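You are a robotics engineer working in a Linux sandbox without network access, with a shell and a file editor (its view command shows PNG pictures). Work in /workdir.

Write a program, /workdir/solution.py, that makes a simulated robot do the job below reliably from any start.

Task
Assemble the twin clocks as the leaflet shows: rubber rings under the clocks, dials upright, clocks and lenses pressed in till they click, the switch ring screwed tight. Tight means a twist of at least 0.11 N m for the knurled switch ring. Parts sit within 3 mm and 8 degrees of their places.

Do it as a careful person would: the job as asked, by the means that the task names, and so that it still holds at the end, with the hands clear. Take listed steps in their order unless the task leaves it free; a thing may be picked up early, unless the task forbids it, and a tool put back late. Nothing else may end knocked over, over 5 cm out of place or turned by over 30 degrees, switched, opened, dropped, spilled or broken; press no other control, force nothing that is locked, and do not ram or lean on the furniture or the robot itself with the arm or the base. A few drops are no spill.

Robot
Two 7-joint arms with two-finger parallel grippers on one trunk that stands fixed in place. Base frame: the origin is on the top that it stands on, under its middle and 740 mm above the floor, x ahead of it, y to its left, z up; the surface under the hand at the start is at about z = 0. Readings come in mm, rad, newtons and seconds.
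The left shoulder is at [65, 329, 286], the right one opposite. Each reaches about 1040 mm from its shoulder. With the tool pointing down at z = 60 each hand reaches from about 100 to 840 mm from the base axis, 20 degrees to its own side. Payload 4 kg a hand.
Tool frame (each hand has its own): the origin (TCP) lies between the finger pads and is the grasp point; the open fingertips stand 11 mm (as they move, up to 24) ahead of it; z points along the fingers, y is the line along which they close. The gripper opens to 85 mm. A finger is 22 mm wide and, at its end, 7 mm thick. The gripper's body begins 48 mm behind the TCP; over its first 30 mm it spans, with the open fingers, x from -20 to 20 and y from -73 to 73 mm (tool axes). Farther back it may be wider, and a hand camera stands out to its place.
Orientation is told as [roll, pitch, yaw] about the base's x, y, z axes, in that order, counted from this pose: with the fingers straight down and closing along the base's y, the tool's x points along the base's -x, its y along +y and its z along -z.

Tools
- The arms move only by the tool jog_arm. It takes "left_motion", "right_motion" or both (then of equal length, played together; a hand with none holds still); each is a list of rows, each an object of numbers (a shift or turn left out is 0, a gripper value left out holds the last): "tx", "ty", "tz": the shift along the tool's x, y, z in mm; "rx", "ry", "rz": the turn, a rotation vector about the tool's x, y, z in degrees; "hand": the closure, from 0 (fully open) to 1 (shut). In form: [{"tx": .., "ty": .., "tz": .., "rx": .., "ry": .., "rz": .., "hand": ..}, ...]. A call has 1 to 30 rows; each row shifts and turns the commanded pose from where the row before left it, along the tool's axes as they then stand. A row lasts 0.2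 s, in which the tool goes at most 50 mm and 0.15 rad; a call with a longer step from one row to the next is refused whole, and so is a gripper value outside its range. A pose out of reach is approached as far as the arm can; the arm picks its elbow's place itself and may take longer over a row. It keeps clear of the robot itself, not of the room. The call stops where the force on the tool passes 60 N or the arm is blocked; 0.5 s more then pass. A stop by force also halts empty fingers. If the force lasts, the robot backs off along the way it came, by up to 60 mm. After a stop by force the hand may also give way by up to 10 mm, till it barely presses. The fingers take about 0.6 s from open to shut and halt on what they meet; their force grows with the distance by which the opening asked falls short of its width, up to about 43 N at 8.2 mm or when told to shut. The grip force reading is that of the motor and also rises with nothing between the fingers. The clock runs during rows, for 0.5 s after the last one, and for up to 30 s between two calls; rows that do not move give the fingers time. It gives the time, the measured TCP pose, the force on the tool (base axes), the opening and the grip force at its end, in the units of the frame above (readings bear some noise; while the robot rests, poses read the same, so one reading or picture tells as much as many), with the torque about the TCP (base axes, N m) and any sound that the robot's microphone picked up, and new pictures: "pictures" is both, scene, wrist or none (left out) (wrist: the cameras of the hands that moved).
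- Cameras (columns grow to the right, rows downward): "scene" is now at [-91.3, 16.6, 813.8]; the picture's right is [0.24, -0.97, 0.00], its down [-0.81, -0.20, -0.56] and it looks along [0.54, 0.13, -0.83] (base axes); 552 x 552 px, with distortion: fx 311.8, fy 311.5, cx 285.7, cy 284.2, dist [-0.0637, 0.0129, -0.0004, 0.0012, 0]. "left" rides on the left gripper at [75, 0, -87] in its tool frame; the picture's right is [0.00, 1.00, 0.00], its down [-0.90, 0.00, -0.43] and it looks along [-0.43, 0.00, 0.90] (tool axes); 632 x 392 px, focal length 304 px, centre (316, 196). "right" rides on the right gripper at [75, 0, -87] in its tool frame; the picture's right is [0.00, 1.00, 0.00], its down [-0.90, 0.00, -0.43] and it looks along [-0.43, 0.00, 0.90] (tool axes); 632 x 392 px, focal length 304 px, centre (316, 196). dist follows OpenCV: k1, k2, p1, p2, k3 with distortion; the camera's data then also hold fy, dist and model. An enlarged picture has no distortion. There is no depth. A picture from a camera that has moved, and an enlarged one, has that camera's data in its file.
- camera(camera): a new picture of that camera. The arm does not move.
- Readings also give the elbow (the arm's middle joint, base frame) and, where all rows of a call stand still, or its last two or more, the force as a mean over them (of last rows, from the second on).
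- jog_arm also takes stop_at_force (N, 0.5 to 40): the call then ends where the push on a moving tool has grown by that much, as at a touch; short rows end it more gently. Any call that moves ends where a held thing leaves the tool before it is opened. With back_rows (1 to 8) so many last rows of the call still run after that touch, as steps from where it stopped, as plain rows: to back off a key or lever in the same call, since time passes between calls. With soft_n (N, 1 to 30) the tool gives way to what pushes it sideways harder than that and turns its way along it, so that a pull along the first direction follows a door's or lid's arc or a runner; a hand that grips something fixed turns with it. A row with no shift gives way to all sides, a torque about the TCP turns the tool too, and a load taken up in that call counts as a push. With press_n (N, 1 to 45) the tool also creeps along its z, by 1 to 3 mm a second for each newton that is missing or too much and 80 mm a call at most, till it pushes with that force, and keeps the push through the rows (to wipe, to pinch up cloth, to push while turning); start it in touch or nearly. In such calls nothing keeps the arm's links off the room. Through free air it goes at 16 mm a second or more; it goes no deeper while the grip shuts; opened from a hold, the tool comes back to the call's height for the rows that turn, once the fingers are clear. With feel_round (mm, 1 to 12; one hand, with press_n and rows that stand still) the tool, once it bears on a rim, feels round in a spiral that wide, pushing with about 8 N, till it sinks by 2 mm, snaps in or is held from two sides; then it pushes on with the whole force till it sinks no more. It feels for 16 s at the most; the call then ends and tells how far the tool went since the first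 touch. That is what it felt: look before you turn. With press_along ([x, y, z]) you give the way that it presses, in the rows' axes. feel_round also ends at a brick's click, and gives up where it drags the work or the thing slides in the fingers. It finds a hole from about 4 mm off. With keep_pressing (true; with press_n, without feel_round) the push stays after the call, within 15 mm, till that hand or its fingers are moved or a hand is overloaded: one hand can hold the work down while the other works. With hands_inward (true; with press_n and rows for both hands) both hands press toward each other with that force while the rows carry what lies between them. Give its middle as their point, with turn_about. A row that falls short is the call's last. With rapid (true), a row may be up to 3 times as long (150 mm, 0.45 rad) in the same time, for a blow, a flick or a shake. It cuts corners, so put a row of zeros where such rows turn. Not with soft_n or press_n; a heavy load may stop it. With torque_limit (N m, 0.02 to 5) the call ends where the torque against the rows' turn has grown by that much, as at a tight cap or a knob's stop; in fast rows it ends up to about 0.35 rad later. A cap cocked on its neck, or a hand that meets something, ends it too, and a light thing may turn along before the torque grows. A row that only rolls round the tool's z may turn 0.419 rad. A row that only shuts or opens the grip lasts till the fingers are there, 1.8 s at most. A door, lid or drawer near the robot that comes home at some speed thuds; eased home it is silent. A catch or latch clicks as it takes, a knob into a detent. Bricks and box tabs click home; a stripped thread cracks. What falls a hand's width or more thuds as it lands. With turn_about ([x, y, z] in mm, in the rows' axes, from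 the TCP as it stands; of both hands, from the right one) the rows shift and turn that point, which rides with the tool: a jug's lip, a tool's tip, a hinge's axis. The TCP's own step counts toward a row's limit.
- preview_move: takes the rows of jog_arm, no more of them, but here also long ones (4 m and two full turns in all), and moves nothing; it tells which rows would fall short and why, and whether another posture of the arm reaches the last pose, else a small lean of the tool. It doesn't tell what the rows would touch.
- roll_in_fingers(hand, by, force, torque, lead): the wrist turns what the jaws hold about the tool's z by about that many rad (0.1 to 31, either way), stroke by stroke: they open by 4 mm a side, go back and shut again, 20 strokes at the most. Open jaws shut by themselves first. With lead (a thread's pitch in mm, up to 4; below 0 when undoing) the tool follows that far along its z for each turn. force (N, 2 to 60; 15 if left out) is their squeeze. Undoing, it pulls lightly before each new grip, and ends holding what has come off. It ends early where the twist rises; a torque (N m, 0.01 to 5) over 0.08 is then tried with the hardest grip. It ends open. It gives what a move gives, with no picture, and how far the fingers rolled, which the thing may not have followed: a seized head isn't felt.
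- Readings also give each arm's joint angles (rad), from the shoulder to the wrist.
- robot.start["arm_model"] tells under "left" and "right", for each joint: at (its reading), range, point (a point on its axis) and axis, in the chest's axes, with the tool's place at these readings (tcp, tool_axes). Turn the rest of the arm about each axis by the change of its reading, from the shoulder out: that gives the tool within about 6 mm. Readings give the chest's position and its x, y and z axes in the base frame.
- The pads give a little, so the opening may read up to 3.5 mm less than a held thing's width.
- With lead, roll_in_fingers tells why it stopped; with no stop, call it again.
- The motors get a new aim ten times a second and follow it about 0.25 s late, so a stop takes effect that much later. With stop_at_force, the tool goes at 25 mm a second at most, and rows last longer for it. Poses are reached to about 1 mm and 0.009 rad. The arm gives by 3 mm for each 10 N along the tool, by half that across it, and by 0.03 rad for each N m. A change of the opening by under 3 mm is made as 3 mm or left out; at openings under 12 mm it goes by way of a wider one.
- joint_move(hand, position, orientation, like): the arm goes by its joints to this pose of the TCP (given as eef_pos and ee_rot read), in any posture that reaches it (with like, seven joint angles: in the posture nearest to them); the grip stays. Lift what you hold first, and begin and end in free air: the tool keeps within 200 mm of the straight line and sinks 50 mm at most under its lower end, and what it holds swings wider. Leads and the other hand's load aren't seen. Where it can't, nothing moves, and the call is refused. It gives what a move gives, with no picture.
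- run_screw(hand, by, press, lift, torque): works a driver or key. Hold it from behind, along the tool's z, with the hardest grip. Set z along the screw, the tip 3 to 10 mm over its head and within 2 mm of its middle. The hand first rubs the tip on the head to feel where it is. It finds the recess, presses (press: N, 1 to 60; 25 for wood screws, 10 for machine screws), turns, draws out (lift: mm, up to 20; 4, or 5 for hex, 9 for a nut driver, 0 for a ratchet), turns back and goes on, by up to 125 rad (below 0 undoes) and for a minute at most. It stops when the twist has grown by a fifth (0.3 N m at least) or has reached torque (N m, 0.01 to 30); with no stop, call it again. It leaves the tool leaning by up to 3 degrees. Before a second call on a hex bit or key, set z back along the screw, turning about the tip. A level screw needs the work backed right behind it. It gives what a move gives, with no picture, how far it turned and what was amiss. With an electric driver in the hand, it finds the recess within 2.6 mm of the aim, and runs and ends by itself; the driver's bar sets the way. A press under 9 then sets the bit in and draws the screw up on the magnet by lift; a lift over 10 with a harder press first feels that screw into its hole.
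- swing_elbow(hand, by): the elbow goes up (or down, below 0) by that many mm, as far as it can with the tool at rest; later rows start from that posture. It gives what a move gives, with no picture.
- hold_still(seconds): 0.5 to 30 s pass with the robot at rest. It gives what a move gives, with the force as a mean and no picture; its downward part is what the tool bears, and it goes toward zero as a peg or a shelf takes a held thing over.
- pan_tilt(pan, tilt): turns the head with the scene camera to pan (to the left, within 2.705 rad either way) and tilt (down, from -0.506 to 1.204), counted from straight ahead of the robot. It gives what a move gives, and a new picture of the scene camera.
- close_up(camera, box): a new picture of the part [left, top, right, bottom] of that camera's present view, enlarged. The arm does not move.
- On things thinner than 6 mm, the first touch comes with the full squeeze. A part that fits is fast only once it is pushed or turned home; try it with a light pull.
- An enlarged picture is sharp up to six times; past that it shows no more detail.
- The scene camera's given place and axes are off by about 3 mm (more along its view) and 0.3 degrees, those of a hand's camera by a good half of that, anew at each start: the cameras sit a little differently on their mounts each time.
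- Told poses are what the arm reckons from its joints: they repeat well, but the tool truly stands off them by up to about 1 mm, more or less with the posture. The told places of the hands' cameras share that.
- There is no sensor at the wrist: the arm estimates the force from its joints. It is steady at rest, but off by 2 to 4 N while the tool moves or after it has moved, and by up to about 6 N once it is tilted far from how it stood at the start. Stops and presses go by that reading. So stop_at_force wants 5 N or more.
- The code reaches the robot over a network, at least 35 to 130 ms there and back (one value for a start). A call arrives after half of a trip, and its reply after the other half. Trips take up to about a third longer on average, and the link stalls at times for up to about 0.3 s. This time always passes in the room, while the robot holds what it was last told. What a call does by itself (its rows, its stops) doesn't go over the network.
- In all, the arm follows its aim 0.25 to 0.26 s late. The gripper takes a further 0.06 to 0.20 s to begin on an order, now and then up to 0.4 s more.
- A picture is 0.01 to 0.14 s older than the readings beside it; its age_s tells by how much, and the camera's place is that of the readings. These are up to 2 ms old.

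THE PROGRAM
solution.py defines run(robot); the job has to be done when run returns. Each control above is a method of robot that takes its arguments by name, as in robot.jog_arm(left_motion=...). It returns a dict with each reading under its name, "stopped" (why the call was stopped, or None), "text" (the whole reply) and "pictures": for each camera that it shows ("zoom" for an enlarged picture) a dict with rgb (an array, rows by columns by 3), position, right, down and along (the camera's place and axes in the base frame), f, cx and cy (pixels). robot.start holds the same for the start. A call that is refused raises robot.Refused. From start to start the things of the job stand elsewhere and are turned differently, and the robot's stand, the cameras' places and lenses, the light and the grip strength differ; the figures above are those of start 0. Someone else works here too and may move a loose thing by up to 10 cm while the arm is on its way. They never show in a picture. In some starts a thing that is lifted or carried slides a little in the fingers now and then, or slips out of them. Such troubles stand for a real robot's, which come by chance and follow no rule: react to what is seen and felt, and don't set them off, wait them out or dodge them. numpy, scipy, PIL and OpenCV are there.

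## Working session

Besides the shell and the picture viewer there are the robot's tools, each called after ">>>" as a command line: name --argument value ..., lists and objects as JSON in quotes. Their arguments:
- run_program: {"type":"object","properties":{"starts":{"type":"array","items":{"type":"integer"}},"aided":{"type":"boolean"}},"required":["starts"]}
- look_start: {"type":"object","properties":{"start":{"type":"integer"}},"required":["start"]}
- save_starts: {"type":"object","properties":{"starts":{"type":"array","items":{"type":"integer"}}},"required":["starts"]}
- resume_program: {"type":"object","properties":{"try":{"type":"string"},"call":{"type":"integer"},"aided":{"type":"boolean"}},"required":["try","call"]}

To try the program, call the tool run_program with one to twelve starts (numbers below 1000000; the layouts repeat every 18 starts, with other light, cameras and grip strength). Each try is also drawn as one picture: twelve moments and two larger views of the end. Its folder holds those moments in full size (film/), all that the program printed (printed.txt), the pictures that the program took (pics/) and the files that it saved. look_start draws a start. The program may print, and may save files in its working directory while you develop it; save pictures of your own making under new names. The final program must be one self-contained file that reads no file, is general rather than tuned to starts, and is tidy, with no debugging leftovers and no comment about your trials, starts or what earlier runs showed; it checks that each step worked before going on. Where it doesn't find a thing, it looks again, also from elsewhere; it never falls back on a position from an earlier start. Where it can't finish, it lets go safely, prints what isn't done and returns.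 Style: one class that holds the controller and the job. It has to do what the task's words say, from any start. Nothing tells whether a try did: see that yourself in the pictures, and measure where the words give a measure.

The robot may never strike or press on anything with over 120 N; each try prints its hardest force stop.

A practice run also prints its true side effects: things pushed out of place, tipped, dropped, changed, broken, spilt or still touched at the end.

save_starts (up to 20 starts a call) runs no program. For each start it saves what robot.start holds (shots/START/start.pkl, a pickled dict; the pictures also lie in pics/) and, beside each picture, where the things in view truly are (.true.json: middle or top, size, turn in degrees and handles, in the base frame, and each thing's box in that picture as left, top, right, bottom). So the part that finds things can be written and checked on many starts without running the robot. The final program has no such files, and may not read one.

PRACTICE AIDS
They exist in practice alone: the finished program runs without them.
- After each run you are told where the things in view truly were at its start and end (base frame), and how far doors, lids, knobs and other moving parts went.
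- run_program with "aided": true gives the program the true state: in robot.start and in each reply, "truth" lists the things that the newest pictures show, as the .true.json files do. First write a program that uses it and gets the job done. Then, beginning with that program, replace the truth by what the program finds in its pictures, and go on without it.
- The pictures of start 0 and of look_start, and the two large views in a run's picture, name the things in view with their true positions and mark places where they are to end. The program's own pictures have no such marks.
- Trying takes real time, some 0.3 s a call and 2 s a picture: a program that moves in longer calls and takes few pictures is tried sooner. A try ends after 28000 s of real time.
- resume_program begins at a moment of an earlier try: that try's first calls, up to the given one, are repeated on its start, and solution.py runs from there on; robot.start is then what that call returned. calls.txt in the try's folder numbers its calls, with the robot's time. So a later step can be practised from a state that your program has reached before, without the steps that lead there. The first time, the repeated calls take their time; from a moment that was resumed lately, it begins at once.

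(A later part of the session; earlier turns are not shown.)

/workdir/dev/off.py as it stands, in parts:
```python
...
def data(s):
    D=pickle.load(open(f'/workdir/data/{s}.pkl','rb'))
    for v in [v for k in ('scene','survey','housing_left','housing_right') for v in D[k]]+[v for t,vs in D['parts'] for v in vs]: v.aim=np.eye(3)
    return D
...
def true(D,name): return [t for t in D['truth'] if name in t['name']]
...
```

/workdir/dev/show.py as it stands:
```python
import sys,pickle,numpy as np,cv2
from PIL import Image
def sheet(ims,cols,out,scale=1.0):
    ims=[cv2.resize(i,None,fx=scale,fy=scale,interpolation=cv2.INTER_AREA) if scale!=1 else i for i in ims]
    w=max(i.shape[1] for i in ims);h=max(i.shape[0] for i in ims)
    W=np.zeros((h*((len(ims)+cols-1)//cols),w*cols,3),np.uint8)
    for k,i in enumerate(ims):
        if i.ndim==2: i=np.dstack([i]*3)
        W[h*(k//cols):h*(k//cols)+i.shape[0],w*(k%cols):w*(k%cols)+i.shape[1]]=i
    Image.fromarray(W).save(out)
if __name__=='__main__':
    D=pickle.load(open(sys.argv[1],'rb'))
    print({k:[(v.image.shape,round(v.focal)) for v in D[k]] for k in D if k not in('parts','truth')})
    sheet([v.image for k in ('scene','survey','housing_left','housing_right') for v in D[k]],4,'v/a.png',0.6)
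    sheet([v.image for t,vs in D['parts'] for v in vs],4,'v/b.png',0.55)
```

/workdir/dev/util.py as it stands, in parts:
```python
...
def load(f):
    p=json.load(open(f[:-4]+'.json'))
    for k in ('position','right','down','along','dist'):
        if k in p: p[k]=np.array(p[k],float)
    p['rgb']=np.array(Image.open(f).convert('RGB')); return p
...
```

```bash
cd /workdir && cat src/10_motion.py src/20_camera.py
```

```text
    # ------------------------------------------------------------------ arms

    def pose(self, hand):
        rotation = Rotation.from_euler("xyz", self.state[hand + "_ee_rot"]).as_matrix()
        return np.array(self.state[hand + "_eef_pos"], float), rotation @ TOOL_DOWN

    def width(self, hand):
        return self.state[hand + "_width"]

    def jog(self, hand, rows, **options):
        self.state = self.robot.jog_arm(**{hand + "_motion": rows}, **options)
        return self.state

    def open_to(self, hand, width):
        self.jog(hand, [{"hand": float(np.clip(1 - width / FULL_OPENING, 0, 1))}])

    @staticmethod
    def line(start, end, step=45.0, long_way=False):
        """Poses from start (left out) to end, straight, in steps that one row may take."""
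        (p0, r0), (p1, r1) = start, end
        lean = Rotation.from_matrix(swing(UP, r0.T @ r1[:, 2]))
        rest = lean.as_matrix().T @ r0.T @ r1
        spin = np.arctan2(rest[1, 0], rest[0, 0])
        if long_way:
            spin -= np.copysign(2 * np.pi, spin)
        angle = np.hypot(lean.magnitude(), spin)
        count = max(1, int(np.ceil(max(np.linalg.norm(p1 - p0) / step, angle / 0.14) - 1e-6)))
        return [(p0 + (p1 - p0) * t, r0 @ turn(lean.as_rotvec(), t) @ turn(UP, spin * t))
                for t in np.arange(1, count + 1) / count]

    def rows(self, hand, path):
        rows = []
        for (p0, r0), (p1, r1) in zip([self.pose(hand)] + path, path):
            step = np.r_[r0.T @ (p1 - p0), Rotation.from_matrix(r0.T @ r1).as_rotvec() / DEG]
            rows.append(dict(zip(("tx", "ty", "tz", "rx", "ry", "rz"), map(float, step))))
        return rows

    def shortfall(self, hand, path):
        """What the robot objects to in a path; empty if all of it is in reach."""
        keep = np.unique(np.linspace(0, len(path) - 1, min(len(path), 30)).round().astype(int))
        try:
            reply = self.robot.preview_move(**{hand + "_motion": self.rows(hand, [path[i] for i in keep])})
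        except self.robot.Refused as refusal:
            return str(refusal)
        return reply["text"] if "fall short" in reply["text"] else ""

    def follow(self, hand, path, **options):
        """Runs along a path; tells whether the robot stopped on the way."""
        rows = self.rows(hand, [pose for a, b in zip([self.pose(hand)] + path, path) for pose in self.line(a, b, 48)])
        for first in range(0, len(rows), 30):
            if self.jog(hand, rows[first:first + 30], **options)["stopped"]:
                return True
        return False

    def move(self, hand, position, rotation=None, step=45.0, **options):
        start = self.pose(hand)
        end = (np.asarray(position, float), start[1] if rotation is None else rotation)
        return self.follow(hand, self.line(start, end, step), **options)

    def forward(self, hand, joints):
        """Tool pose, joint axes and points on them for some joint angles."""
        model = self.robot.start["arm_model"][hand]
        rotation, shift = np.eye(3), np.array(self.robot.start["chest position"], float)
        axes, points = [], []
        for axis, point, angle in zip(np.array(model["axis"]), np.array(model["point"]), joints - model["at"]):
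            axes.append(rotation @ axis)
            points.append(rotation @ point + shift)
            rotation = rotation @ cv2.Rodrigues(unit(axis) * angle)[0]
            shift = points[-1] - rotation @ point
        tool = rotation @ np.array(model["tool_axes"]).T
        return rotation @ model["tcp"] + shift, tool, np.array(axes), np.array(points)

    def postures(self, hand, position, rotation):
        """Joint angles that reach a pose, those with a high elbow and far from their ends first."""
        low, high = np.array(self.robot.start["arm_model"][hand]["range"]).T
        found = []
        for shoulder, bend, wrist in itertools.product((0.0, 0.8, 1.8), (0.8, -0.8), (-1.5, 1.5)):
            joints = np.array([shoulder, 0.3, 0.0, 1.9, 0.0, bend, wrist])
            for count in range(60):
                tcp, tool, axes, points = self.forward(hand, joints)
                error = np.r_[(position - tcp) / 300, cv2.Rodrigues(rotation @ tool.T)[0].ravel()]
                jacobian = np.vstack([np.cross(axes, tcp - points).T / 300, axes.T])
                inverse = jacobian.T @ np.linalg.inv(jacobian @ jacobian.T + 2e-3 * np.eye(6))
                wish = -((2 * joints - low - high) / (high - low)) ** 5
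                wish[:3] += np.cross(axes[:3], points[3] - points[:3])[:, 2] / 1200
                change = inverse @ error + (np.eye(7) - inverse @ jacobian) @ wish * (count < 50) * 0.4
                joints = np.clip(joints + change * min(1, 0.4 / (np.abs(change).max() + 1e-9)), low, high)
            room = np.minimum(joints - low, high - joints)[[0, 1, 2, 4, 5, 6]].min()
            if np.linalg.norm(error) < 0.015 and points[3][2] > 280:
                found.append((min(room, 0.9) + points[3][2] / 600, joints))
        return [joints for _, joints in sorted(found, key=lambda entry: -entry[0])]

    @staticmethod
    def reach_margin(hand, position, rotation):
        """A quick guess, in mm, of how well the arm's links can take up a pose."""
        wrist = position - WRIST_TO_TCP * rotation[:, 2] - SHOULDER[hand]
        distance = np.linalg.norm(wrist)
        margin = min(distance - 250, 722 - distance)
        if margin < 0:
            return margin
        along = (UPPER_ARM ** 2 - FOREARM ** 2 + distance ** 2) / (2 * distance)
        side = unit(np.cross(wrist, UP + 1e-6))
        swivel = np.linspace(-1.1, 1.1, 7)[:, None]
        outward = np.cos(swivel) * np.cross(side, wrist / distance) + np.sin(swivel) * side
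        elbows = wrist / distance * along + outward * np.sqrt(UPPER_ARM ** 2 - along ** 2)
        bend = np.arccos(np.clip((wrist - elbows) @ rotation[:, 2] / FOREARM, -1, 1)).min()
        return min(margin, (1.95 - bend) * 200)

    @staticmethod
    def finger_points(width):
        """Points on the outside of both pads, in the tool's frame."""
        across = np.linspace(-PAD_HALF_WIDTH, PAD_HALF_WIDTH, 5)
        outward = [side * (width / 2 + depth) for side in (1, -1) for depth in (0, PAD_THICKNESS)]
        return np.array(list(itertools.product(across, outward, tip_reach(width) - np.array([0, 8, 18, 30]))))

    @staticmethod
    def hand_points(width):
        """Points on the outside of the knuckles, the hand, its camera and the wrist."""
        tip = tip_reach(width)
        knuckles = [(x * half, y * (width / 2 + out), z)
                    for half, out, z in ((14, 12, tip - 38), (14, 22, tip - 55), (20, 31, -48), (20, 31, -78))
                    for x in (-1, 0, 1) for y in (-1, -0.5, 0, 0.5, 1)]
        wrist = [(radius * np.cos(a), radius * np.sin(a), -back)
                 for radius, back in ((38, 80), (40, 110), (47, 145), (47, 190), (50, 250), (55, 320))
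                 for a in np.arange(12) * np.pi / 6]
        camera = list(itertools.product((55, 90), (-22, 0, 22), (-75, -110)))
        camera += list(itertools.product((78,), (-46, 0, 46), (-145, -175)))
        return np.array(knuckles + wrist + camera, float)

    def height_at(self, points, heights=None):
        cells = ((points[..., :2] - MAP_ORIGIN) / MAP_CELL).round().astype(int)
        cells = np.clip(cells, 0, np.array(MAP_SHAPE) - 1)
        return (self.heights if heights is None else heights)[cells[..., 0], cells[..., 1]]

    def widened(self, by):
        size = 2 * int(round(by / MAP_CELL)) + 1
        return cv2.dilate(self.heights, cv2.getStructuringElement(cv2.MORPH_ELLIPSE, (size, size)))

    def clearance(self, path, points, heights):
        """The least room, along a path, of some tool points over a map and of the wrist under the shelf."""
        world = np.concatenate([points @ rotation.T + position for position, rotation in path])
        wrists = np.array([position - WRIST_TO_TCP * rotation[:, 2] for position, rotation in path])
        headroom = np.maximum(SHELF_FRONT - wrists[:, 0], SHELF_UNDERSIDE - wrists[:, 2]) - WRIST_RADIUS
        return float(min((world[:, 2] - self.height_at(world, heights)).min(), headroom.min() + 15))

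    def routes(self, hand, goal):
        """Ways through free air to a pose, the plainest first."""
        start = self.pose(hand)
        width = self.width(hand)
        points = np.vstack([self.finger_points(width), self.hand_points(width), self.load[hand]])
        heights = self.widened(10)
        step = 30.0 if len(self.load[hand]) else 45.0
        needed = min(12, *(self.clearance([end], points, heights) - 1 for end in (start, goal)))
        middle = (start[0] + goal[0]) / 2
        for detour, long_way in itertools.product((False, True), (False, True)):
            for level in (None, 130, 160, 195, 240, 300):
                corners = [(np.r_[p[:2], max(p[2], level or 0)], r) for p, r in (start, goal)]
                across = self.line(*corners, step, long_way)
                if detour:
                    bulge = np.array([320 - middle[0], 0, 30])
                    across = self.line(*corners, step * 0.6, long_way)
                    across = [(p + bulge * np.sin(np.pi * (i + 1) / len(across)), r)
                              for i, (p, r) in enumerate(across)]
                if self.clearance(across, points, heights) >= needed:
                    rise = self.line(start, corners[0], step) if corners[0][0][2] > start[0][2] else []
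                    sink = self.line(corners[1], goal, step) if corners[1][0][2] > goal[0][2] else []
                    yield rise + across + sink
                    break

    def change_posture(self, hand, goal):
        """High over the bench, goes by the joints into a posture that suits the goal."""
        for joints in self.postures(hand, *goal)[:2]:
            position, rotation = self.pose(hand)
            self.move(hand, np.r_[position[:2], max(position[2], 190)])
            self.move(hand, [290, position[1], 230])
            if self.pose(hand)[0][2] < 200 or self.pose(hand)[0][0] > 330:
                return
            stage = np.array([290 + min(0, WRIST_TO_TCP * goal[1][0, 2]) / 2, goal[0][1], 240])
            angles = Rotation.from_matrix(turn(UP, 1e-4) @ turn([1, 0, 0], 1e-4) @ goal[1] @ TOOL_DOWN).as_euler("xyz")
            try:
                self.state = self.robot.joint_move(hand=hand, position=stage.tolist(),
                                                   orientation=angles.tolist(), like=joints.tolist())
                return
            except self.robot.Refused:
                continue

    def travel(self, hand, position, rotation, then=(), insist=True):
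        """Goes through free air to a pose from which the poses in `then` are in reach too."""
        goal = (np.asarray(position, float), rotation)
        onward = [pose for a, b in zip([goal, *then], then) for pose in self.line(a, b)]
        for changed in (False, True):
            objections = []
            for path in self.routes(hand, goal):
                objections.append(self.shortfall(hand, path + onward))
                if not objections[-1]:
                    if self.follow(hand, path):
                        raise Setback(f"the {hand} arm was stopped on its way: {self.state['stopped']}")
                    return True
                if "no clear posture" in objections[-1]:
                    return False
            if changed or not insist or not objections:
                return False
            self.change_posture(hand, goal)

    def park(self, hand):
        position, rotation = self.pose(hand)
        if np.linalg.norm(position - PARKING[hand]) > 30:
            if not self.travel(hand, PARKING[hand], turn(UP, SIDE[hand] * 70 * DEG) @ TOOL_DOWN):
                self.move(hand, np.r_[position[:2], max(position[2], 260)])

    def use(self, hand):
        """Clears the bench for one hand."""
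        self.park("left" if hand == "right" else "right")

    # --------------------------------------------------------------- cameras

    def view(self, camera, picture):
        """A picture with its camera's place, corrected by what is known of the mount."""
        image = np.ascontiguousarray(picture["rgb"])
        focal, centre = float(picture["f"]), np.array([picture["cx"], picture["cy"]]) - 0.5
        if picture.get("dist") is not None:
            lens = np.array([[focal, 0, centre[0]], [0, picture.get("fy", focal), centre[1]], [0, 0, 1]])
            ideal = np.array([[focal, 0, centre[0]], [0, focal, centre[1]], [0, 0, 1]])
            image = cv2.undistort(image, lens, np.array(picture["dist"], float), None, ideal)
        axes = np.column_stack([picture["right"], picture["down"], picture["along"]])
        view = Record(camera=camera, image=image, focal=focal, centre=centre,
                      told=(np.array(picture["position"], float), axes), aim=np.eye(3))
        return self.remount(view, self.mount[camera])

    @staticmethod
    def remount(view, mount):
        position, axes = view.told
        view.position, view.axes = position + axes @ mount[:3], axes @ cv2.Rodrigues(mount[3:])[0] @ view.aim
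        return view

    @staticmethod
    def project(view, points):
        local = (points - view.position) @ view.axes
        return local[..., :2] / np.maximum(local[..., 2:], 1e-3) * view.focal + view.centre

    @staticmethod
    def rays(view, pixels):
        flat = (np.asarray(pixels, float) - view.centre) / view.focal
        return unit(np.concatenate([flat, np.ones_like(flat[..., :1])], -1) @ view.axes.T)

    def on_level(self, view, pixels, z):
        rays = self.rays(view, pixels)
        return view.position + rays * (z - view.position[2]) / np.minimum(rays[..., 2:], -1e-3)

    def picture(self, camera):
        return self.view(camera, self.robot.camera(camera=camera)["pictures"][camera])

    def enlarged(self, camera, box):
        reply = self.robot.close_up(camera=camera, box=[int(round(edge)) for edge in box])
        return self.view(camera, reply["pictures"]["zoom"])

    @staticmethod
    def hand_pixel(pose, point):
        """Where a point shows in the picture of a hand at this pose, and how far off it is."""
        position, rotation = pose
        local = (rotation @ CAMERA_AXES).T @ (point - position - rotation @ CAMERA_AT)
        return local[:2] / max(local[2], 1e-3) * CAMERA_FOCAL + CAMERA_SIZE / 2, local[2]

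    def close_up(self, hand, point, radius):
        pixel, depth = self.hand_pixel(self.pose(hand), point)
        half = CAMERA_SIZE / 2 * np.clip(radius / max(depth, 1) * CAMERA_FOCAL / (CAMERA_SIZE[1] / 2), 0.2, 1)
        pixel = np.clip(pixel, half, CAMERA_SIZE - half)
        return self.enlarged(hand, np.r_[pixel - half, pixel + half])

    def in_sight(self, eye, point, radius):
        """Whether nothing on the map stands between an eye and a point."""
        length = np.linalg.norm(eye - point)
        samples = point + np.linspace(radius + 3, length, 40)[:, None] * (eye - point) / length
        return bool((samples[:, 2] > self.height_at(samples)).all())

    def viewpoints(self, hand, point, radius, distance, unlike=()):
        """Tool poses that show a point clear of the fingers, from new directions, the nearest first."""
        here, turned = self.pose(hand)
        yaw = np.arctan2(-turned[1, 0], -turned[0, 0])
        points = np.vstack([self.finger_points(self.width(hand)), self.hand_points(self.width(hand))])
        heights = self.widened(14)
        options = []
        for bearing, slant, far in itertools.product(np.arange(12) * 30 * DEG, (18 * DEG, 33 * DEG), (1, 1.35)):
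            outward = heading(bearing) * np.sin(slant) + UP * np.cos(slant)
            eye = point + outward * distance * far
            spread = min([angle_between(outward, other.position - point) for other in unlike], default=1.0)
            if spread < 28 * DEG or not self.in_sight(eye, point, radius):
                continue
            for spin, pitch in itertools.product(np.arange(-3, 5) * 45 * DEG, (0, 22 * DEG)):
                rotation = turn(UP, yaw + spin) @ turn([0, 1, 0], pitch) @ TOOL_DOWN
                position = eye - rotation @ CAMERA_AT
                (u, v), depth = self.hand_pixel((position, rotation), point)
                size = radius / max(depth, 1) * CAMERA_FOCAL
                if abs(u - CAMERA_SIZE[0] / 2) + size < 270 and size + 5 < v < 232 - size:
                    cost = (np.linalg.norm(position - here) / 150 + abs(spin) + 2 * pitch + 5 * (far - 1)
                            - 4 * min(spread, 50 * DEG))
                    options.append((cost, position, rotation))
        for _, position, rotation in sorted(options, key=lambda option: option[0]):
            if (self.reach_margin(hand, position, rotation) > 15
                    and self.clearance([(position, rotation)], points, heights) > 15):
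                yield position, rotation

    def look_at(self, hand, point, radius, distance, unlike=()):
        """An enlarged picture of a point from a new direction, or None."""
        for count, pose in enumerate(itertools.islice(self.viewpoints(hand, point, radius, distance, unlike), 14)):
            if self.travel(hand, *pose, insist=count % 5 == 4):
                return self.close_up(hand, point, radius)
        return None
```

```bash
cd /workdir && cat src/30_vision.py src/40_bench.py src/50_parts.py; cat dev/off.py
```

```text
    # ---------------------------------------------------------------- vision

    def balance(self, view):
        """Sets a camera's colour gains by the wood of the board."""
        wood = view.image[self.shade(view, "wood") > 0.9]
        if len(wood) > 2000:
            self.gain[view.camera] = (WOOD / np.median(wood, 0)).astype(np.float32)

    def log_colour(self, view):
        return np.log(view.image * self.gain[view.camera] + np.float32(12))

    def shade(self, view, name):
        """How surely, from 0 to 1, each pixel has a certain shade."""
        red, green, blue = cv2.split(self.log_colour(view))
        warm, cold = red - green, blue - green
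        light = np.maximum(np.maximum(red, green), blue)
        dark = ramp(light, np.log(95), np.log(65))
        plain = ramp(np.maximum(np.abs(warm + 0.02) * 0.8, np.abs(cold + 0.2 * warm)), 0.105, 0.06)
        return {
            "dark": dark * ramp(np.hypot(warm, cold), 0.3, 0.18),
            "dim": ramp(light, np.log(130), np.log(100)) * ramp(np.hypot(warm, cold), 0.2, 0.12),
            "plain": plain,
            "metal": 0.5 + 0.5 * plain,
            "grey": plain * ramp(light, np.log(60), np.log(80)),
            "wood": ramp(warm, -0.04, 0.02) * ramp(cold, -0.07, -0.11) * ramp(red - blue, 0.9, 0.7) * (1 - dark),
            "green": ramp(np.minimum(-warm, -cold), 0.25, 0.45),
            "orange": ramp(red - blue, 0.75, 1.05) * ramp(warm, 0.15, 0.3),
            "blue": ramp(cold, 0.35, 0.55),
        }[name]

    def redrawn(self, view, point, half_size, grain, along=None):
        """A view turned to a point or to a direction, centred on the point, at so many mm a pixel."""
        along = unit(point - view.position) if along is None else along
        aim = swing(UP, view.axes.T @ along)
        new = Record(camera=view.camera, told=view.told, aim=view.aim @ aim, grain=grain, centre=np.zeros(2),
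                     position=view.position, axes=view.axes @ aim, focal=(point - view.position) @ along / grain)
        size = 2 * int(half_size / grain) + 1
        new.centre = size // 2 - self.project(new, point)
        source, target = (np.array([[v.focal, 0, v.centre[0]], [0, v.focal, v.centre[1]], [0, 0, 1]])
                          for v in (view, new))
        warp = target @ aim.T @ np.linalg.inv(source)
        smooth = cv2.GaussianBlur(view.image.astype(np.float32), None, max(0.5 * view.focal / new.focal, 0.7))
        new.image = cv2.warpPerspective(smooth, warp, (size, size), borderMode=cv2.BORDER_REPLICATE)
        new.seen = cv2.warpPerspective(np.ones(view.image.shape[:2], np.float32), warp, (size, size))
        return new

    def features(self, view, shades, blur):
        """Edges by their doubled direction, then the wanted shades, as layers of one picture."""
        colour = self.log_colour(view)
        across, down = (cv2.Sobel(colour, -1, *order) / 4 for order in ((1, 0), (0, 1)))
        strength = np.sqrt((across ** 2 + down ** 2).sum(-1)) + 1e-6
        weight = (1 - np.exp(-(strength / 0.2) ** 1.5)) / strength ** 2
        layers = [weight * (across ** 2 - down ** 2).sum(-1), weight * 2 * (across * down).sum(-1)]
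        layers += [2 * self.shade(view, name) - 1 for name in shades]
        stack = np.dstack(layers) * view.seen[..., None]
        return cv2.GaussianBlur(stack.astype(np.float32), None, blur)

    def edge_normals(self, view, points, tangents):
        pixels = self.project(view, points)
        step = self.project(view, points + 0.1 * tangents) - pixels
        return pixels, unit(step[:, ::-1] * [1, -1] + 1e-12), np.linalg.norm(step, axis=1) * 10 * view.grain

    def pattern(self, view, edges, patches):
        """Pixels, with weights for the layers of the features, for some edges and shaded patches."""
        pixels, normals, lengths = self.edge_normals(view, *edges[:2])
        weights = np.zeros((len(pixels), 2 + len(patches)))
        weights[:, 0], weights[:, 1] = normals[:, 0] ** 2 - normals[:, 1] ** 2, 2 * normals[:, 0] * normals[:, 1]
        weights *= (edges[2] * lengths / lengths.sum())[:, None]
        for layer, (points, shares) in enumerate(patches, 2):
            pixels = np.vstack([pixels, self.project(view, points)])
            weights = np.vstack([weights, np.outer(shares, np.arange(weights.shape[1]) == layer)])
        return pixels, weights

    def votes(self, view, features, pattern, anchor, places):
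        """How well a pattern, made for a thing at an anchor, fits with the thing at other places."""
        offsets = (pattern[0] - self.project(view, anchor)).round().astype(int)
        half = np.abs(offsets).max()
        kernel = np.zeros((2 * half + 1, 2 * half + 1, features.shape[2]), np.float32)
        np.add.at(kernel, (offsets[:, 1] + half, offsets[:, 0] + half), pattern[1])
        padded = cv2.copyMakeBorder(features, *[half] * 4, cv2.BORDER_CONSTANT)
        return sample(cv2.matchTemplate(padded, kernel, cv2.TM_CCORR), self.project(view, places))

    def nearest_edges(self, view, points, tangents, reach):
        """For points on a model's edges: where the picture has its edge, and how clear that is."""
        pixels, normals, _ = self.edge_normals(view, points, tangents)
        steps = np.arange(-round(reach / view.grain) - 1, round(reach / view.grain) + 1.1, 0.5)
        line = pixels[:, None] + normals[:, None] * steps[:, None]
        colour = sample(self.log_colour(view), line)
        seen = sample(view.seen, line).min(1) > 0.99
        contrast = np.linalg.norm(colour[:, 4:] - colour[:, :-4], axis=2)
        peak = np.zeros_like(contrast)
        peak[:, 1:-1] = (contrast[:, 1:-1] >= np.maximum(contrast[:, 2:], contrast[:, :-2])) * contrast[:, 1:-1]
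        best = (np.sqrt(peak) * (1 - 0.6 * (steps[2:-2] / steps[-1]) ** 2)).argmax(1)
        clear = ramp(peak[np.arange(len(best)), best], 0.04, 0.16) * seen
        return pixels + normals * steps[2:-2][best, None], normals, clear

    def fit_edges(self, views, model, values, reaches, slack):
        """Draws a model's edges onto those of the pictures; `slack` is how far each value may be expected to go.

        model(view, values, edges) gives the view as the values correct it, and the edges' points and tangents
        in the room; it picks the edges anew when they are None, and gives them back as its last result.
        """
        start = values = np.array(values, float)
        for reach in reaches:
            misses, slopes, clear = [], [], []
            for view in views:
                corrected, points, tangents, edges = model(view, values, None)
                found, normals, clarity = self.nearest_edges(corrected, points, tangents, reach)
                miss = [((self.project(*model(view, values + nudge, edges)[:2]) - found) * normals).sum(1) * view.grain
                        for nudge in np.vstack([0 * values, np.diag(slack) * 1e-3])]
                misses.append(miss[0])
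                slopes.append((np.array(miss[1:]) - miss[0]).T * 1e3)
                clear.append(clarity)
            misses, slopes, clear = map(np.concatenate, (misses, slopes, clear))
            left = misses
            for _ in range(4):
                weights = clear / (1 + (left / (0.3 * reach)) ** 2) * 150 * len(views) / len(misses)
                change = -np.linalg.solve((slopes.T * weights) @ slopes + np.eye(len(values)),
                                          (slopes.T * weights) @ misses + (values - start) / slack)
                left = misses + slopes @ change
            values = values + change * slack
        return values, float((clear * (np.abs(left) < 0.5 * reach)).mean())

    # ----------------------------------------------------------------- bench

    @staticmethod
    def placed(place, points):
        """Points of a thing that stands flat at (x, y, heading), in the room."""
        return np.asarray(points, float) @ cv2.Rodrigues(UP * place[2])[0].T + [place[0], place[1], 0]

    def spot_flat(self, views, model, around, span, headings, grain):
        """The best (x, y, heading) for a flat-standing thing near a point, with its score."""
        points = model.edges[0]
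        anchor = np.r_[around[:2], points[:, 2].mean()]
        size = np.linalg.norm(points[:, :2], axis=1).max() + span + 20
        steps = np.arange(-span, span + 1, grain)
        places = anchor + lattice(steps, steps, [0])
        scores = np.zeros((len(headings), len(places)))
        for view in views:
            view = self.redrawn(view, anchor, size, grain, -UP)
            features = self.features(view, model.shades, 1.2)
            for row, angle in zip(scores, headings):
                place = (*anchor[:2], angle)
                edges = (self.placed(place, points), self.placed((0, 0, angle), model.edges[1]), 1.5)
                patches = [(self.placed(place, patch), shares) for patch, shares in model.patches]
                row += self.votes(view, features, self.pattern(view, edges, patches), anchor, places) / len(views)
        row, column = np.unravel_index(scores.argmax(), scores.shape)
        return np.r_[places[column, :2], headings[row]], float(scores.max())

    def fit_flat(self, views, model, place, reaches, grain, slack=(5, 5, 0.1), mount_slack=(1e-4,) * 6):
        """Refines a flat-standing thing's place, and with it the mount of the camera that took the views."""
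        camera, (points, tangents) = views[0].camera, model.edges
        anchor = np.r_[place[:2], points[:, 2].mean()]
        size = np.linalg.norm(points[:, :2], axis=1).max() * 1.2 + 10

        def edges_for(view, values, _):
            turned = self.placed((0, 0, values[2]), tangents)
            return self.remount(view, values[3:]), self.placed(values, points), turned, None

        values, quality = self.fit_edges([self.redrawn(view, anchor, size, grain) for view in views], edges_for,
                                         np.r_[place, self.mount[camera]], reaches, np.r_[slack, mount_slack])
        self.mount[camera] = values[3:]
        for view in views:
            self.remount(view, values[3:])
        return values[:3], quality

    # ----------------------------------------------------------------- parts

    @staticmethod
    def hidden(shape, points, eye):
        """Which points, in a part's frame, the part itself hides from an eye."""
        steps = np.geomspace(0.7, 2 * shape.size, 18)[:, None, None]
        probes = points + steps * unit(eye - points)
        radius, height = np.hypot(probes[..., 0], probes[..., 1]), probes[..., 2] + shape.height / 2
        outer = np.interp(height, shape.profile[:, 1], shape.profile[:, 0], left=0, right=0)
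        return ((radius < outer - 0.3) & (radius > shape.bore * 1.01)
                & (np.abs(probes[..., 2]) < shape.height / 2 - 0.05)).any(0)

    def outline(self, shape, eye):
        """The edges of a part that an eye in its frame sees."""
        facing = swing(UP, unit(-eye))
        loops = list(shape.marks)
        for rim in shape.rims:
            local = (rim - eye) @ facing
            loops.append(rim[cv2.convexHull((local[:, :2] / local[:, 2:] * 100).astype(np.float32),
                                            returnPoints=False).ravel()])
        points, tangents = along_loops(loops, shape.size / 12)
        keep = ~self.hidden(shape, points, eye)
        return points[keep], tangents[keep]

    def part_pattern(self, view, shape, centre, axis):
        frame = swing(UP, axis)
        eye = (view.position - centre) @ frame
        points, tangents = self.outline(shape, eye)
        patches = []
        for skin in shape.skins.values():
            areas = (skin[:, 3:] * unit(eye - skin[:, :3])).sum(1)
            skin, areas = skin[areas > 0], areas[areas > 0]
            areas = areas * ~self.hidden(shape, skin[:, :3], eye)
            patches.append((skin[:, :3] @ frame.T + centre, areas))
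        whole = max(sum(areas.sum() for _, areas in patches), shape.area)
        patches = [(skin, 0.6 * areas / whole) for skin, areas in patches]
        return self.pattern(view, (points @ frame.T + centre, tangents @ frame.T, 1.0), patches)

    def likeness(self, name, views, centre, axis):
        """How well each view shows a part at a pose: by its edges, and by its shades."""
        shape, scores = SHAPES[name], []
        for view in views:
            view = self.redrawn(view, centre, shape.size * 1.3, shape.size / 45)
            pixels, weights = self.part_pattern(view, shape, centre, axis)
            layers = (sample(self.features(view, shape.skins, 0.7), pixels) * weights).sum(0)
            scores.append((layers[:2].sum(), layers[2:].sum()))
        return np.array(scores)

    def refine(self, name, views, centre, axis, slack=(5, 5, 5, 0.3, 0.3), frame=None, rough=True):
        """A part's pose fitted to the edges; the slack is along and about the axes of a frame."""
        shape, frame = SHAPES[name], swing(UP, axis) if frame is None else frame
        upright = swing(UP, axis)

        def pose_of(values):
            return centre + frame @ values[:3], cv2.Rodrigues(frame[:, :2] @ values[3:])[0] @ upright

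        def edges_for(view, values, edges):
            position, rotation = pose_of(values)
            edges = edges or self.outline(shape, (view.position - position) @ rotation)
            return view, edges[0] @ rotation.T + position, edges[1] @ rotation.T, edges

        near = [self.redrawn(view, centre, shape.size * 1.5, shape.size / 60) for view in views]
        reaches = shape.size / 30 * np.array([3, 2.4, 1.8, 1.3] * rough + [1, 0.8, 0.8])
        values, _ = self.fit_edges(near, edges_for, np.zeros(5), reaches, np.array(slack))
        position, rotation = pose_of(values)
        scores = self.likeness(name, views, position, rotation[:, 2])
        return Record(name=name, centre=position, axis=rotation[:, 2], scores=scores, score=scores.mean(0).sum())

    @staticmethod
    def attitudes(name, step):
        """Directions that a part's axis may have as it lies about."""
        tilts = {"lens": (30, 60, 90, 120, 155, 180), "clock": (25, 45, 63, 83, 180), "ring": (18, 35, 55, 90)}
        return [UP] + [heading(angle) * np.sin(tilt) + UP * np.cos(tilt)
                       for tilt in np.array(tilts[name.split()[1]]) * DEG
                       for angle in np.arange(0, 2 * np.pi, step / max(np.sin(tilt), 0.01))]

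    def best_places(self, name, views, point, places, axes, grain):
        """For each direction of a part's axis, the best of some places near a point; the best of them first."""
        shape = SHAPES[name]
        span = np.linalg.norm(places - point, axis=1).max()
        near = [self.redrawn(view, point, shape.size + span, grain) for view in views]
        features = [self.features(view, shape.skins, 1.3) for view in near]
        trials = []
        for axis in axes:
            scores = sum(self.votes(view, layers, self.part_pattern(view, shape, point, axis), point, places)
                         for view, layers in zip(near, features))
            scores[places[:, 2] + (shape.corners @ swing(UP, axis)[2]).min() < -4] = -9
            trials.append((scores.max(), places[scores.argmax()], axis))
        return [trial[1:] for trial in sorted(trials, key=lambda trial: -trial[0])]

    def standing(self, name, views, point, level, span):
        """The best fit of a part that stands upright on some level near a point."""
        shape = SHAPES[name]
        point, steps = np.r_[point[:2], level + shape.height / 2], np.arange(-span, span, shape.size / 50)
        centre, _ = self.best_places(name, views, point, point + lattice(steps, steps, [0]), [UP], shape.size / 50)[0]
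        return self.refine(name, views, centre, UP, (2, 2, 0.01, 1e-4, 1e-4), rough=False)

    def recognise(self, name, views, point, span=20):
        """The pose that fits a part best near a point, in pictures from several directions."""
        grain = SHAPES[name].size / 20
        steps = np.arange(-span, span + 0.1, 1.5 * grain)
        places = point + lattice(steps, steps, np.arange(-22, 22, 1.5 * grain))
        trials = self.best_places(name, views, point, places, self.attitudes(name, 18 * DEG), grain)
        free, upright = (max(fits, key=lambda fit: fit.score) for fits in (
            [self.refine(name, views, *trial) for trial in trials[:6]],
            [self.standing(name, views, point, level, span) for level in (0, BOARD_TOP, LENS_HOLDER[0, 2])]))
        allowance = 0.25 if angle_between(free.axis, UP) < 25 * DEG else 0.05
        return upright if upright.score + allowance > free.score else free

    def read_dial(self, views, clock):
        """The direction of a clock's needle, how clearly it shows, and which of the clocks this is."""
        frame = swing(UP, clock.axis)
        spokes = circle(0, 0, 0, 1, 360) @ frame.T
        dial = clock.centre + 23.5 * clock.axis + np.arange(5, 20, 0.5)[:, None, None] * spokes
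        redness, marks = 0, 0
        for view in views:
            view = self.redrawn(view, dial.mean((0, 1)), 30, 0.25)
            colour = sample(self.log_colour(view), self.project(view, dial))
            red = colour @ [1, -0.5, -0.5]
            redness = redness + (red - np.median(red)).mean(0) / len(views)
            light = (255 * ramp(np.exp(colour[..., 1]), 0, 300)).astype(np.uint8)
            marks += np.mean((light - cv2.medianBlur(light, 19).astype(float)) ** 3)
        around = (redness.argmax() + np.arange(-8, 9)) % 360
        needle = unit(np.maximum(redness[around] - redness.max() / 2, 0) @ spokes[around])
        return needle, float(redness.max()), "black clock" if marks > 0 else "white clock"

import sys,pickle,glob,time,numpy as np,cv2
sys.path.insert(0,'/workdir/dev')
from show import sheet
np.set_printoptions(precision=2,suppress=True,linewidth=220)
exec(''.join(open(f).read() for f in sorted(glob.glob('/workdir/src/[0-8]*.py'))),globals())
class Fake: start={}
STARTS=(0,1,2,6,7,8,9,10,11,12,13,15,17)
def data(s):
    D=pickle.load(open(f'/workdir/data/{s}.pkl','rb'))
    for v in [v for k in ('scene','survey','housing_left','housing_right') for v in D[k]]+[v for t,vs in D['parts'] for v in vs]: v.aim=np.eye(3)
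    return D
def dots(im,U,c=(255,0,0),r=1.0):
    im=np.ascontiguousarray(np.clip(im,0,255).astype(np.uint8))
    for u in U:
        if np.abs(u).max()<5000: cv2.circle(im,(int(round(u[0]*16)),int(round(u[1]*16))),int(r*16),c,-1,cv2.LINE_AA,4)
    return im
def true(D,name): return [t for t in D['truth'] if name in t['name']]
NAME={'green lamp lens':'green lens','orange lamp lens':'orange lens','blue lamp lens':'blue lens','rubber mounting ring':'rubber ring','knurled switch ring':'switch ring','black speedometer':'black clock','white rev counter':'white clock'}
def calibrated(s):
    A=ClockAssembler(Fake); D=data(s); T=true(D,'housing')[0]; H=np.r_[T['centre'][:2],(T['yaw']+90)*DEG]
    for hand in HANDS:
        vs=D['housing_'+hand]; A.balance(vs[0])
        g,q=A.fit_flat(vs,HOUSING,H,(4,3,2,1.5,1,1),0.4,mount_slack=(2,2,2,.003,.003,.003))
    A.housing=g; A.balance(D['scene'][1])
    for v in D['survey']+[v for t,vs in D['parts'] for v in vs]: A.remount(v,A.mount[v.camera])
    return A,D
def overlay(A,v,fit,size=200):
    sh=SHAPES[fit.name]; w=A.redrawn(v,fit.centre,sh.size*1.4,sh.size*2.8/size); fr=swing(UP,fit.axis)
    P,_=A.outline(sh,(w.position-fit.centre)@fr)
    return dots(w.image,A.project(w,P@fr.T+fit.centre),r=.7)
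```

```bash
cd /workdir && cat dev/collect.py; cat dev/t.py; cat dev/show.py; ls runs | tail -5
```

```text
    def paint(self, c, r, z):
        m=np.zeros(MAP_SHAPE,np.float32); q=((np.array(c[:2])-MAP_ORIGIN)/MAP_CELL).round().astype(int)
        cv2.circle(m,(int(q[1]),int(q[0])),int(r/MAP_CELL),float(z),-1); self.heights=np.maximum(self.heights,m)
    def picture(self, camera):
        r=self.robot.camera(camera=camera); self.state=dict(self.state,truth=r['truth'])
        return self.view(camera,r['pictures'][camera])
    def collect(self):
        import pickle
        T=list(self.robot.start['truth']); D={}
        def keep(name,v):
            if v is None: print('no view',name); return None
            D.setdefault(name,[]).append(v); return v
        self.heights[:]=18
        for h in HANDS: self.paint(SHOULDER[h],50,390)
        self.paint([-20,0],60,800)
        for h in HANDS: self.park(h)
        self.state=self.robot.pan_tilt(pan=0.15,tilt=1.1)
        v=keep('scene',self.view('scene',self.state['pictures']['scene']))
        T=self.state['truth']
        H=np.array([t for t in T if 'housing' in t['name']][0]['centre'])
        for dy in (200,-150):
            c=self.project(v,np.array([H[0]-30,H[1]+dy,0]))
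            keep('scene',self.enlarged('scene',np.r_[c-95,c+95]))
        self.paint(H,120,100)
        L=[H[0]+255]
        xs=MAP_ORIGIN[0]+np.arange(MAP_SHAPE[0])*MAP_CELL
        self.heights=np.maximum(self.heights,np.clip((xs-(L[0]-95))*2,0,270)[:,None]).astype(np.float32)
        allT={}
        def note():
            for t in self.state.get('truth',[]): allT[(t['name'],round(t['centre'][0]/40) if 'rubber' in t['name'] else 0,round(t['centre'][1]/40) if 'rubber' in t['name'] else 0)]=t
        note()
        for h in HANDS:
            self.use(h); s=SIDE[h]
            for eye,R in (([200,H[1]+s*130,420],TOOL_DOWN),([270,H[1]+s*100,400],turn(UP,s*90*DEG)@TOOL_DOWN)):
                if self.travel(h,np.array(eye)-R@CAMERA_AT,R): keep('survey',self.picture(h)); note()
                else: print('survey pose failed',h,eye)
            for yaw,pitch,d in ((0,0,220),(90,0,210),(180,0,220)):
                R=turn(UP,s*yaw*DEG)@turn([0,1,0],pitch*DEG)@TOOL_DOWN
                eye=np.array([H[0],H[1],85])-(R@CAMERA_AXES)@np.array([0,-0.2,1])*d
                if self.travel(h,eye-R@CAMERA_AT,R): keep('housing_'+h,self.enlarged(h,(95,0,537,274)))
                else: print('housing pose failed',h,yaw)
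        things=[t for t in allT.values() if any(k in t['name'] for k in ('lens','ring','speed','rev'))]
        print(len(things),'things')
        hand=lambda t:'left' if t['centre'][1]>H[1] and np.hypot(t['centre'][0]-62,t['centre'][1]-330)>270 else 'right'
        for t in sorted(things,key=lambda t:(hand(t)=='left',t['centre'][1])):
            h=hand(t); self.use(h); c=np.array(t['centre'])+np.random.uniform(-5,5,3)
            rad=25 if 'lens' in t['name'] else 32 if 'knurl' in t['name'] else 50
            vs=[]
            for k in range(2+(t['tilt']>0)*(1+('rev' in t['name'])*2)):
                v=self.look_at(h,c,rad,200,vs)
                if v is not None: vs.append(v)
                else: print('no view',t['name'],k)
            D.setdefault('parts',[]).append((t,vs))
        D['truth']=list(allT.values())
        pickle.dump(D,open('data.pkl','wb'))

def run(robot):
    ClockAssembler(robot).collect()
from off import *
ims=[]; rng=np.random.default_rng(0); stat={}
for s in STARTS:
    A,D=calibrated(s)
    for t,vs in D['parts']:
        n=NAME[t['name']]; t0=time.time(); c=np.array(t['centre'])
        f=A.recognise(n,vs[:2],c+rng.uniform(-8,8,3))
        tilt=angle_between(f.axis,UP)/DEG; e=f.centre-c
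        bad=np.abs(e).max()>1.8 or abs(tilt-t['tilt'])>5; x=''
        if 'clock' in n:
            nd,cl,who=A.read_dial(vs[:2],f); err=wrap(np.arctan2(nd[1],nd[0])-(t['yaw']+225)*DEG)/DEG
            x='%s %.2f %.1f'%(who,cl,err)
            if t['tilt']==0: stat.setdefault('needle',[]).append([err,cl,who==n,0,cl,0,0]); bad|=who!=n or abs(err)>2
        stat.setdefault(n,[]).append(np.r_[e,abs(tilt-t['tilt']),f.scores.mean(0),f.score])
        if bad or t['tilt']:
            print(s,n,e,'tilt %.0f/%d'%(tilt,t['tilt']),f.scores.ravel(),x,'BAD'*int(bad))
            if bad: ims+=[overlay(A,v,f) for v in vs[:2]]
for n,a in stat.items(): a=np.array(a); print(n,'median',np.median(a,0),'std',a.std(0)[:4],'min',a.min(0)[4:])
if ims: sheet(ims,8,'v/a.png',1)
import sys,pickle,numpy as np,cv2
from PIL import Image
def sheet(ims,cols,out,scale=1.0):
    ims=[cv2.resize(i,None,fx=scale,fy=scale,interpolation=cv2.INTER_AREA) if scale!=1 else i for i in ims]
    w=max(i.shape[1] for i in ims);h=max(i.shape[0] for i in ims)
    W=np.zeros((h*((len(ims)+cols-1)//cols),w*cols,3),np.uint8)
    for k,i in enumerate(ims):
        if i.ndim==2: i=np.dstack([i]*3)
        W[h*(k//cols):h*(k//cols)+i.shape[0],w*(k%cols):w*(k%cols)+i.shape[1]]=i
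    Image.fromarray(W).save(out)
if __name__=='__main__':
    D=pickle.load(open(sys.argv[1],'rb'))
    print({k:[(v.image.shape,round(v.focal)) for v in D[k]] for k in D if k not in('parts','truth')})
    sheet([v.image for k in ('scene','survey','housing_left','housing_right') for v in D[k]],4,'v/a.png',0.6)
    sheet([v.image for t,vs in D['parts'] for v in vs],4,'v/b.png',0.55)
015_start7
015_start8
015_start9
016_start12
016_start2
```

View /workdir/start0/pics/000_scene.png

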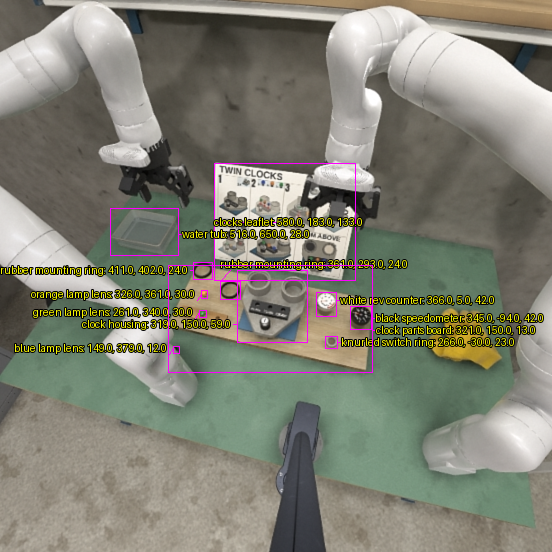

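```bash
cd /workdir && cat > dev/t2.py <<'EOF'
from off import *
ims=[]
for s in (12,7,2):
    D=data(s)
    ims+=[v.image for v in D['scene']]
    print([(v.image.shape,v.focal) for v in D['scene']+D['survey']])
sheet(ims,3,'v/a.png',0.8)
for s in range(18):
    import json
    T=json.load(open(glob.glob(f'shots/{s}/pics/*scene.true.json')[0]))
    T=T if isinstance(T,list) else T.get('things',T)
    if s==0: print(T[0])
EOF
cd /workdir && PYTHONPATH=dev python dev/t2.py
```

```text
Traceback (most recent call last):
  File "/workdir/dev/t2.py", line 1, in <module>
    from off import *
  File "/workdir/dev/off.py", line 1, in <module>
    import sys,pickle,glob,time,numpy as np,cv2
ModuleNotFoundError: No module named 'cv2'
```

View /workdir/v/a.png

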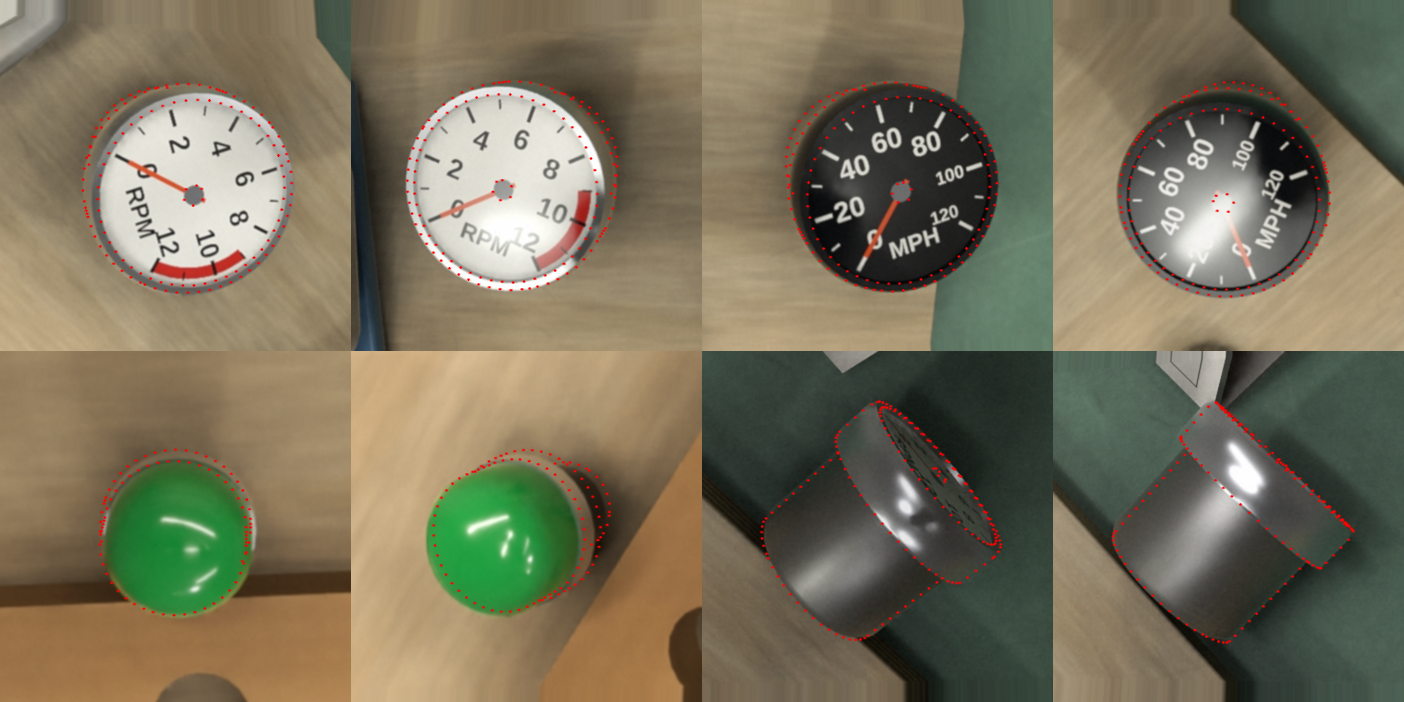

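```bash
cd /workdir && python dev/t2.py
```

```text
[((552, 552, 3), 295.6), ((552, 552, 3), 836.2), ((552, 552, 3), 838.9), ((392, 632, 3), 304.0), ((392, 632, 3), 304.0), ((392, 632, 3), 304.0), ((392, 632, 3), 304.0)]
[((552, 552, 3), 294.0), ((552, 552, 3), 829.7), ((552, 552, 3), 837.9), ((392, 632, 3), 304.0), ((392, 632, 3), 304.0), ((392, 632, 3), 304.0), ((392, 632, 3), 304.0)]
[((552, 552, 3), 316.6), ((552, 552, 3), 898.3), ((552, 552, 3), 900.9), ((392, 632, 3), 304.0), ((392, 632, 3), 304.0), ((392, 632, 3), 304.0), ((392, 632, 3), 304.0)]
{'name': 'clock housing', 'centre': [319.0, 150.0, 59.0], 'size': [183.0, 180.0, 82.0], 'yaw': -90.0, 'tilt': 0, 'foot_top_z': [18.0, 100.0], 'box': [237, 270, 307, 342]}
```

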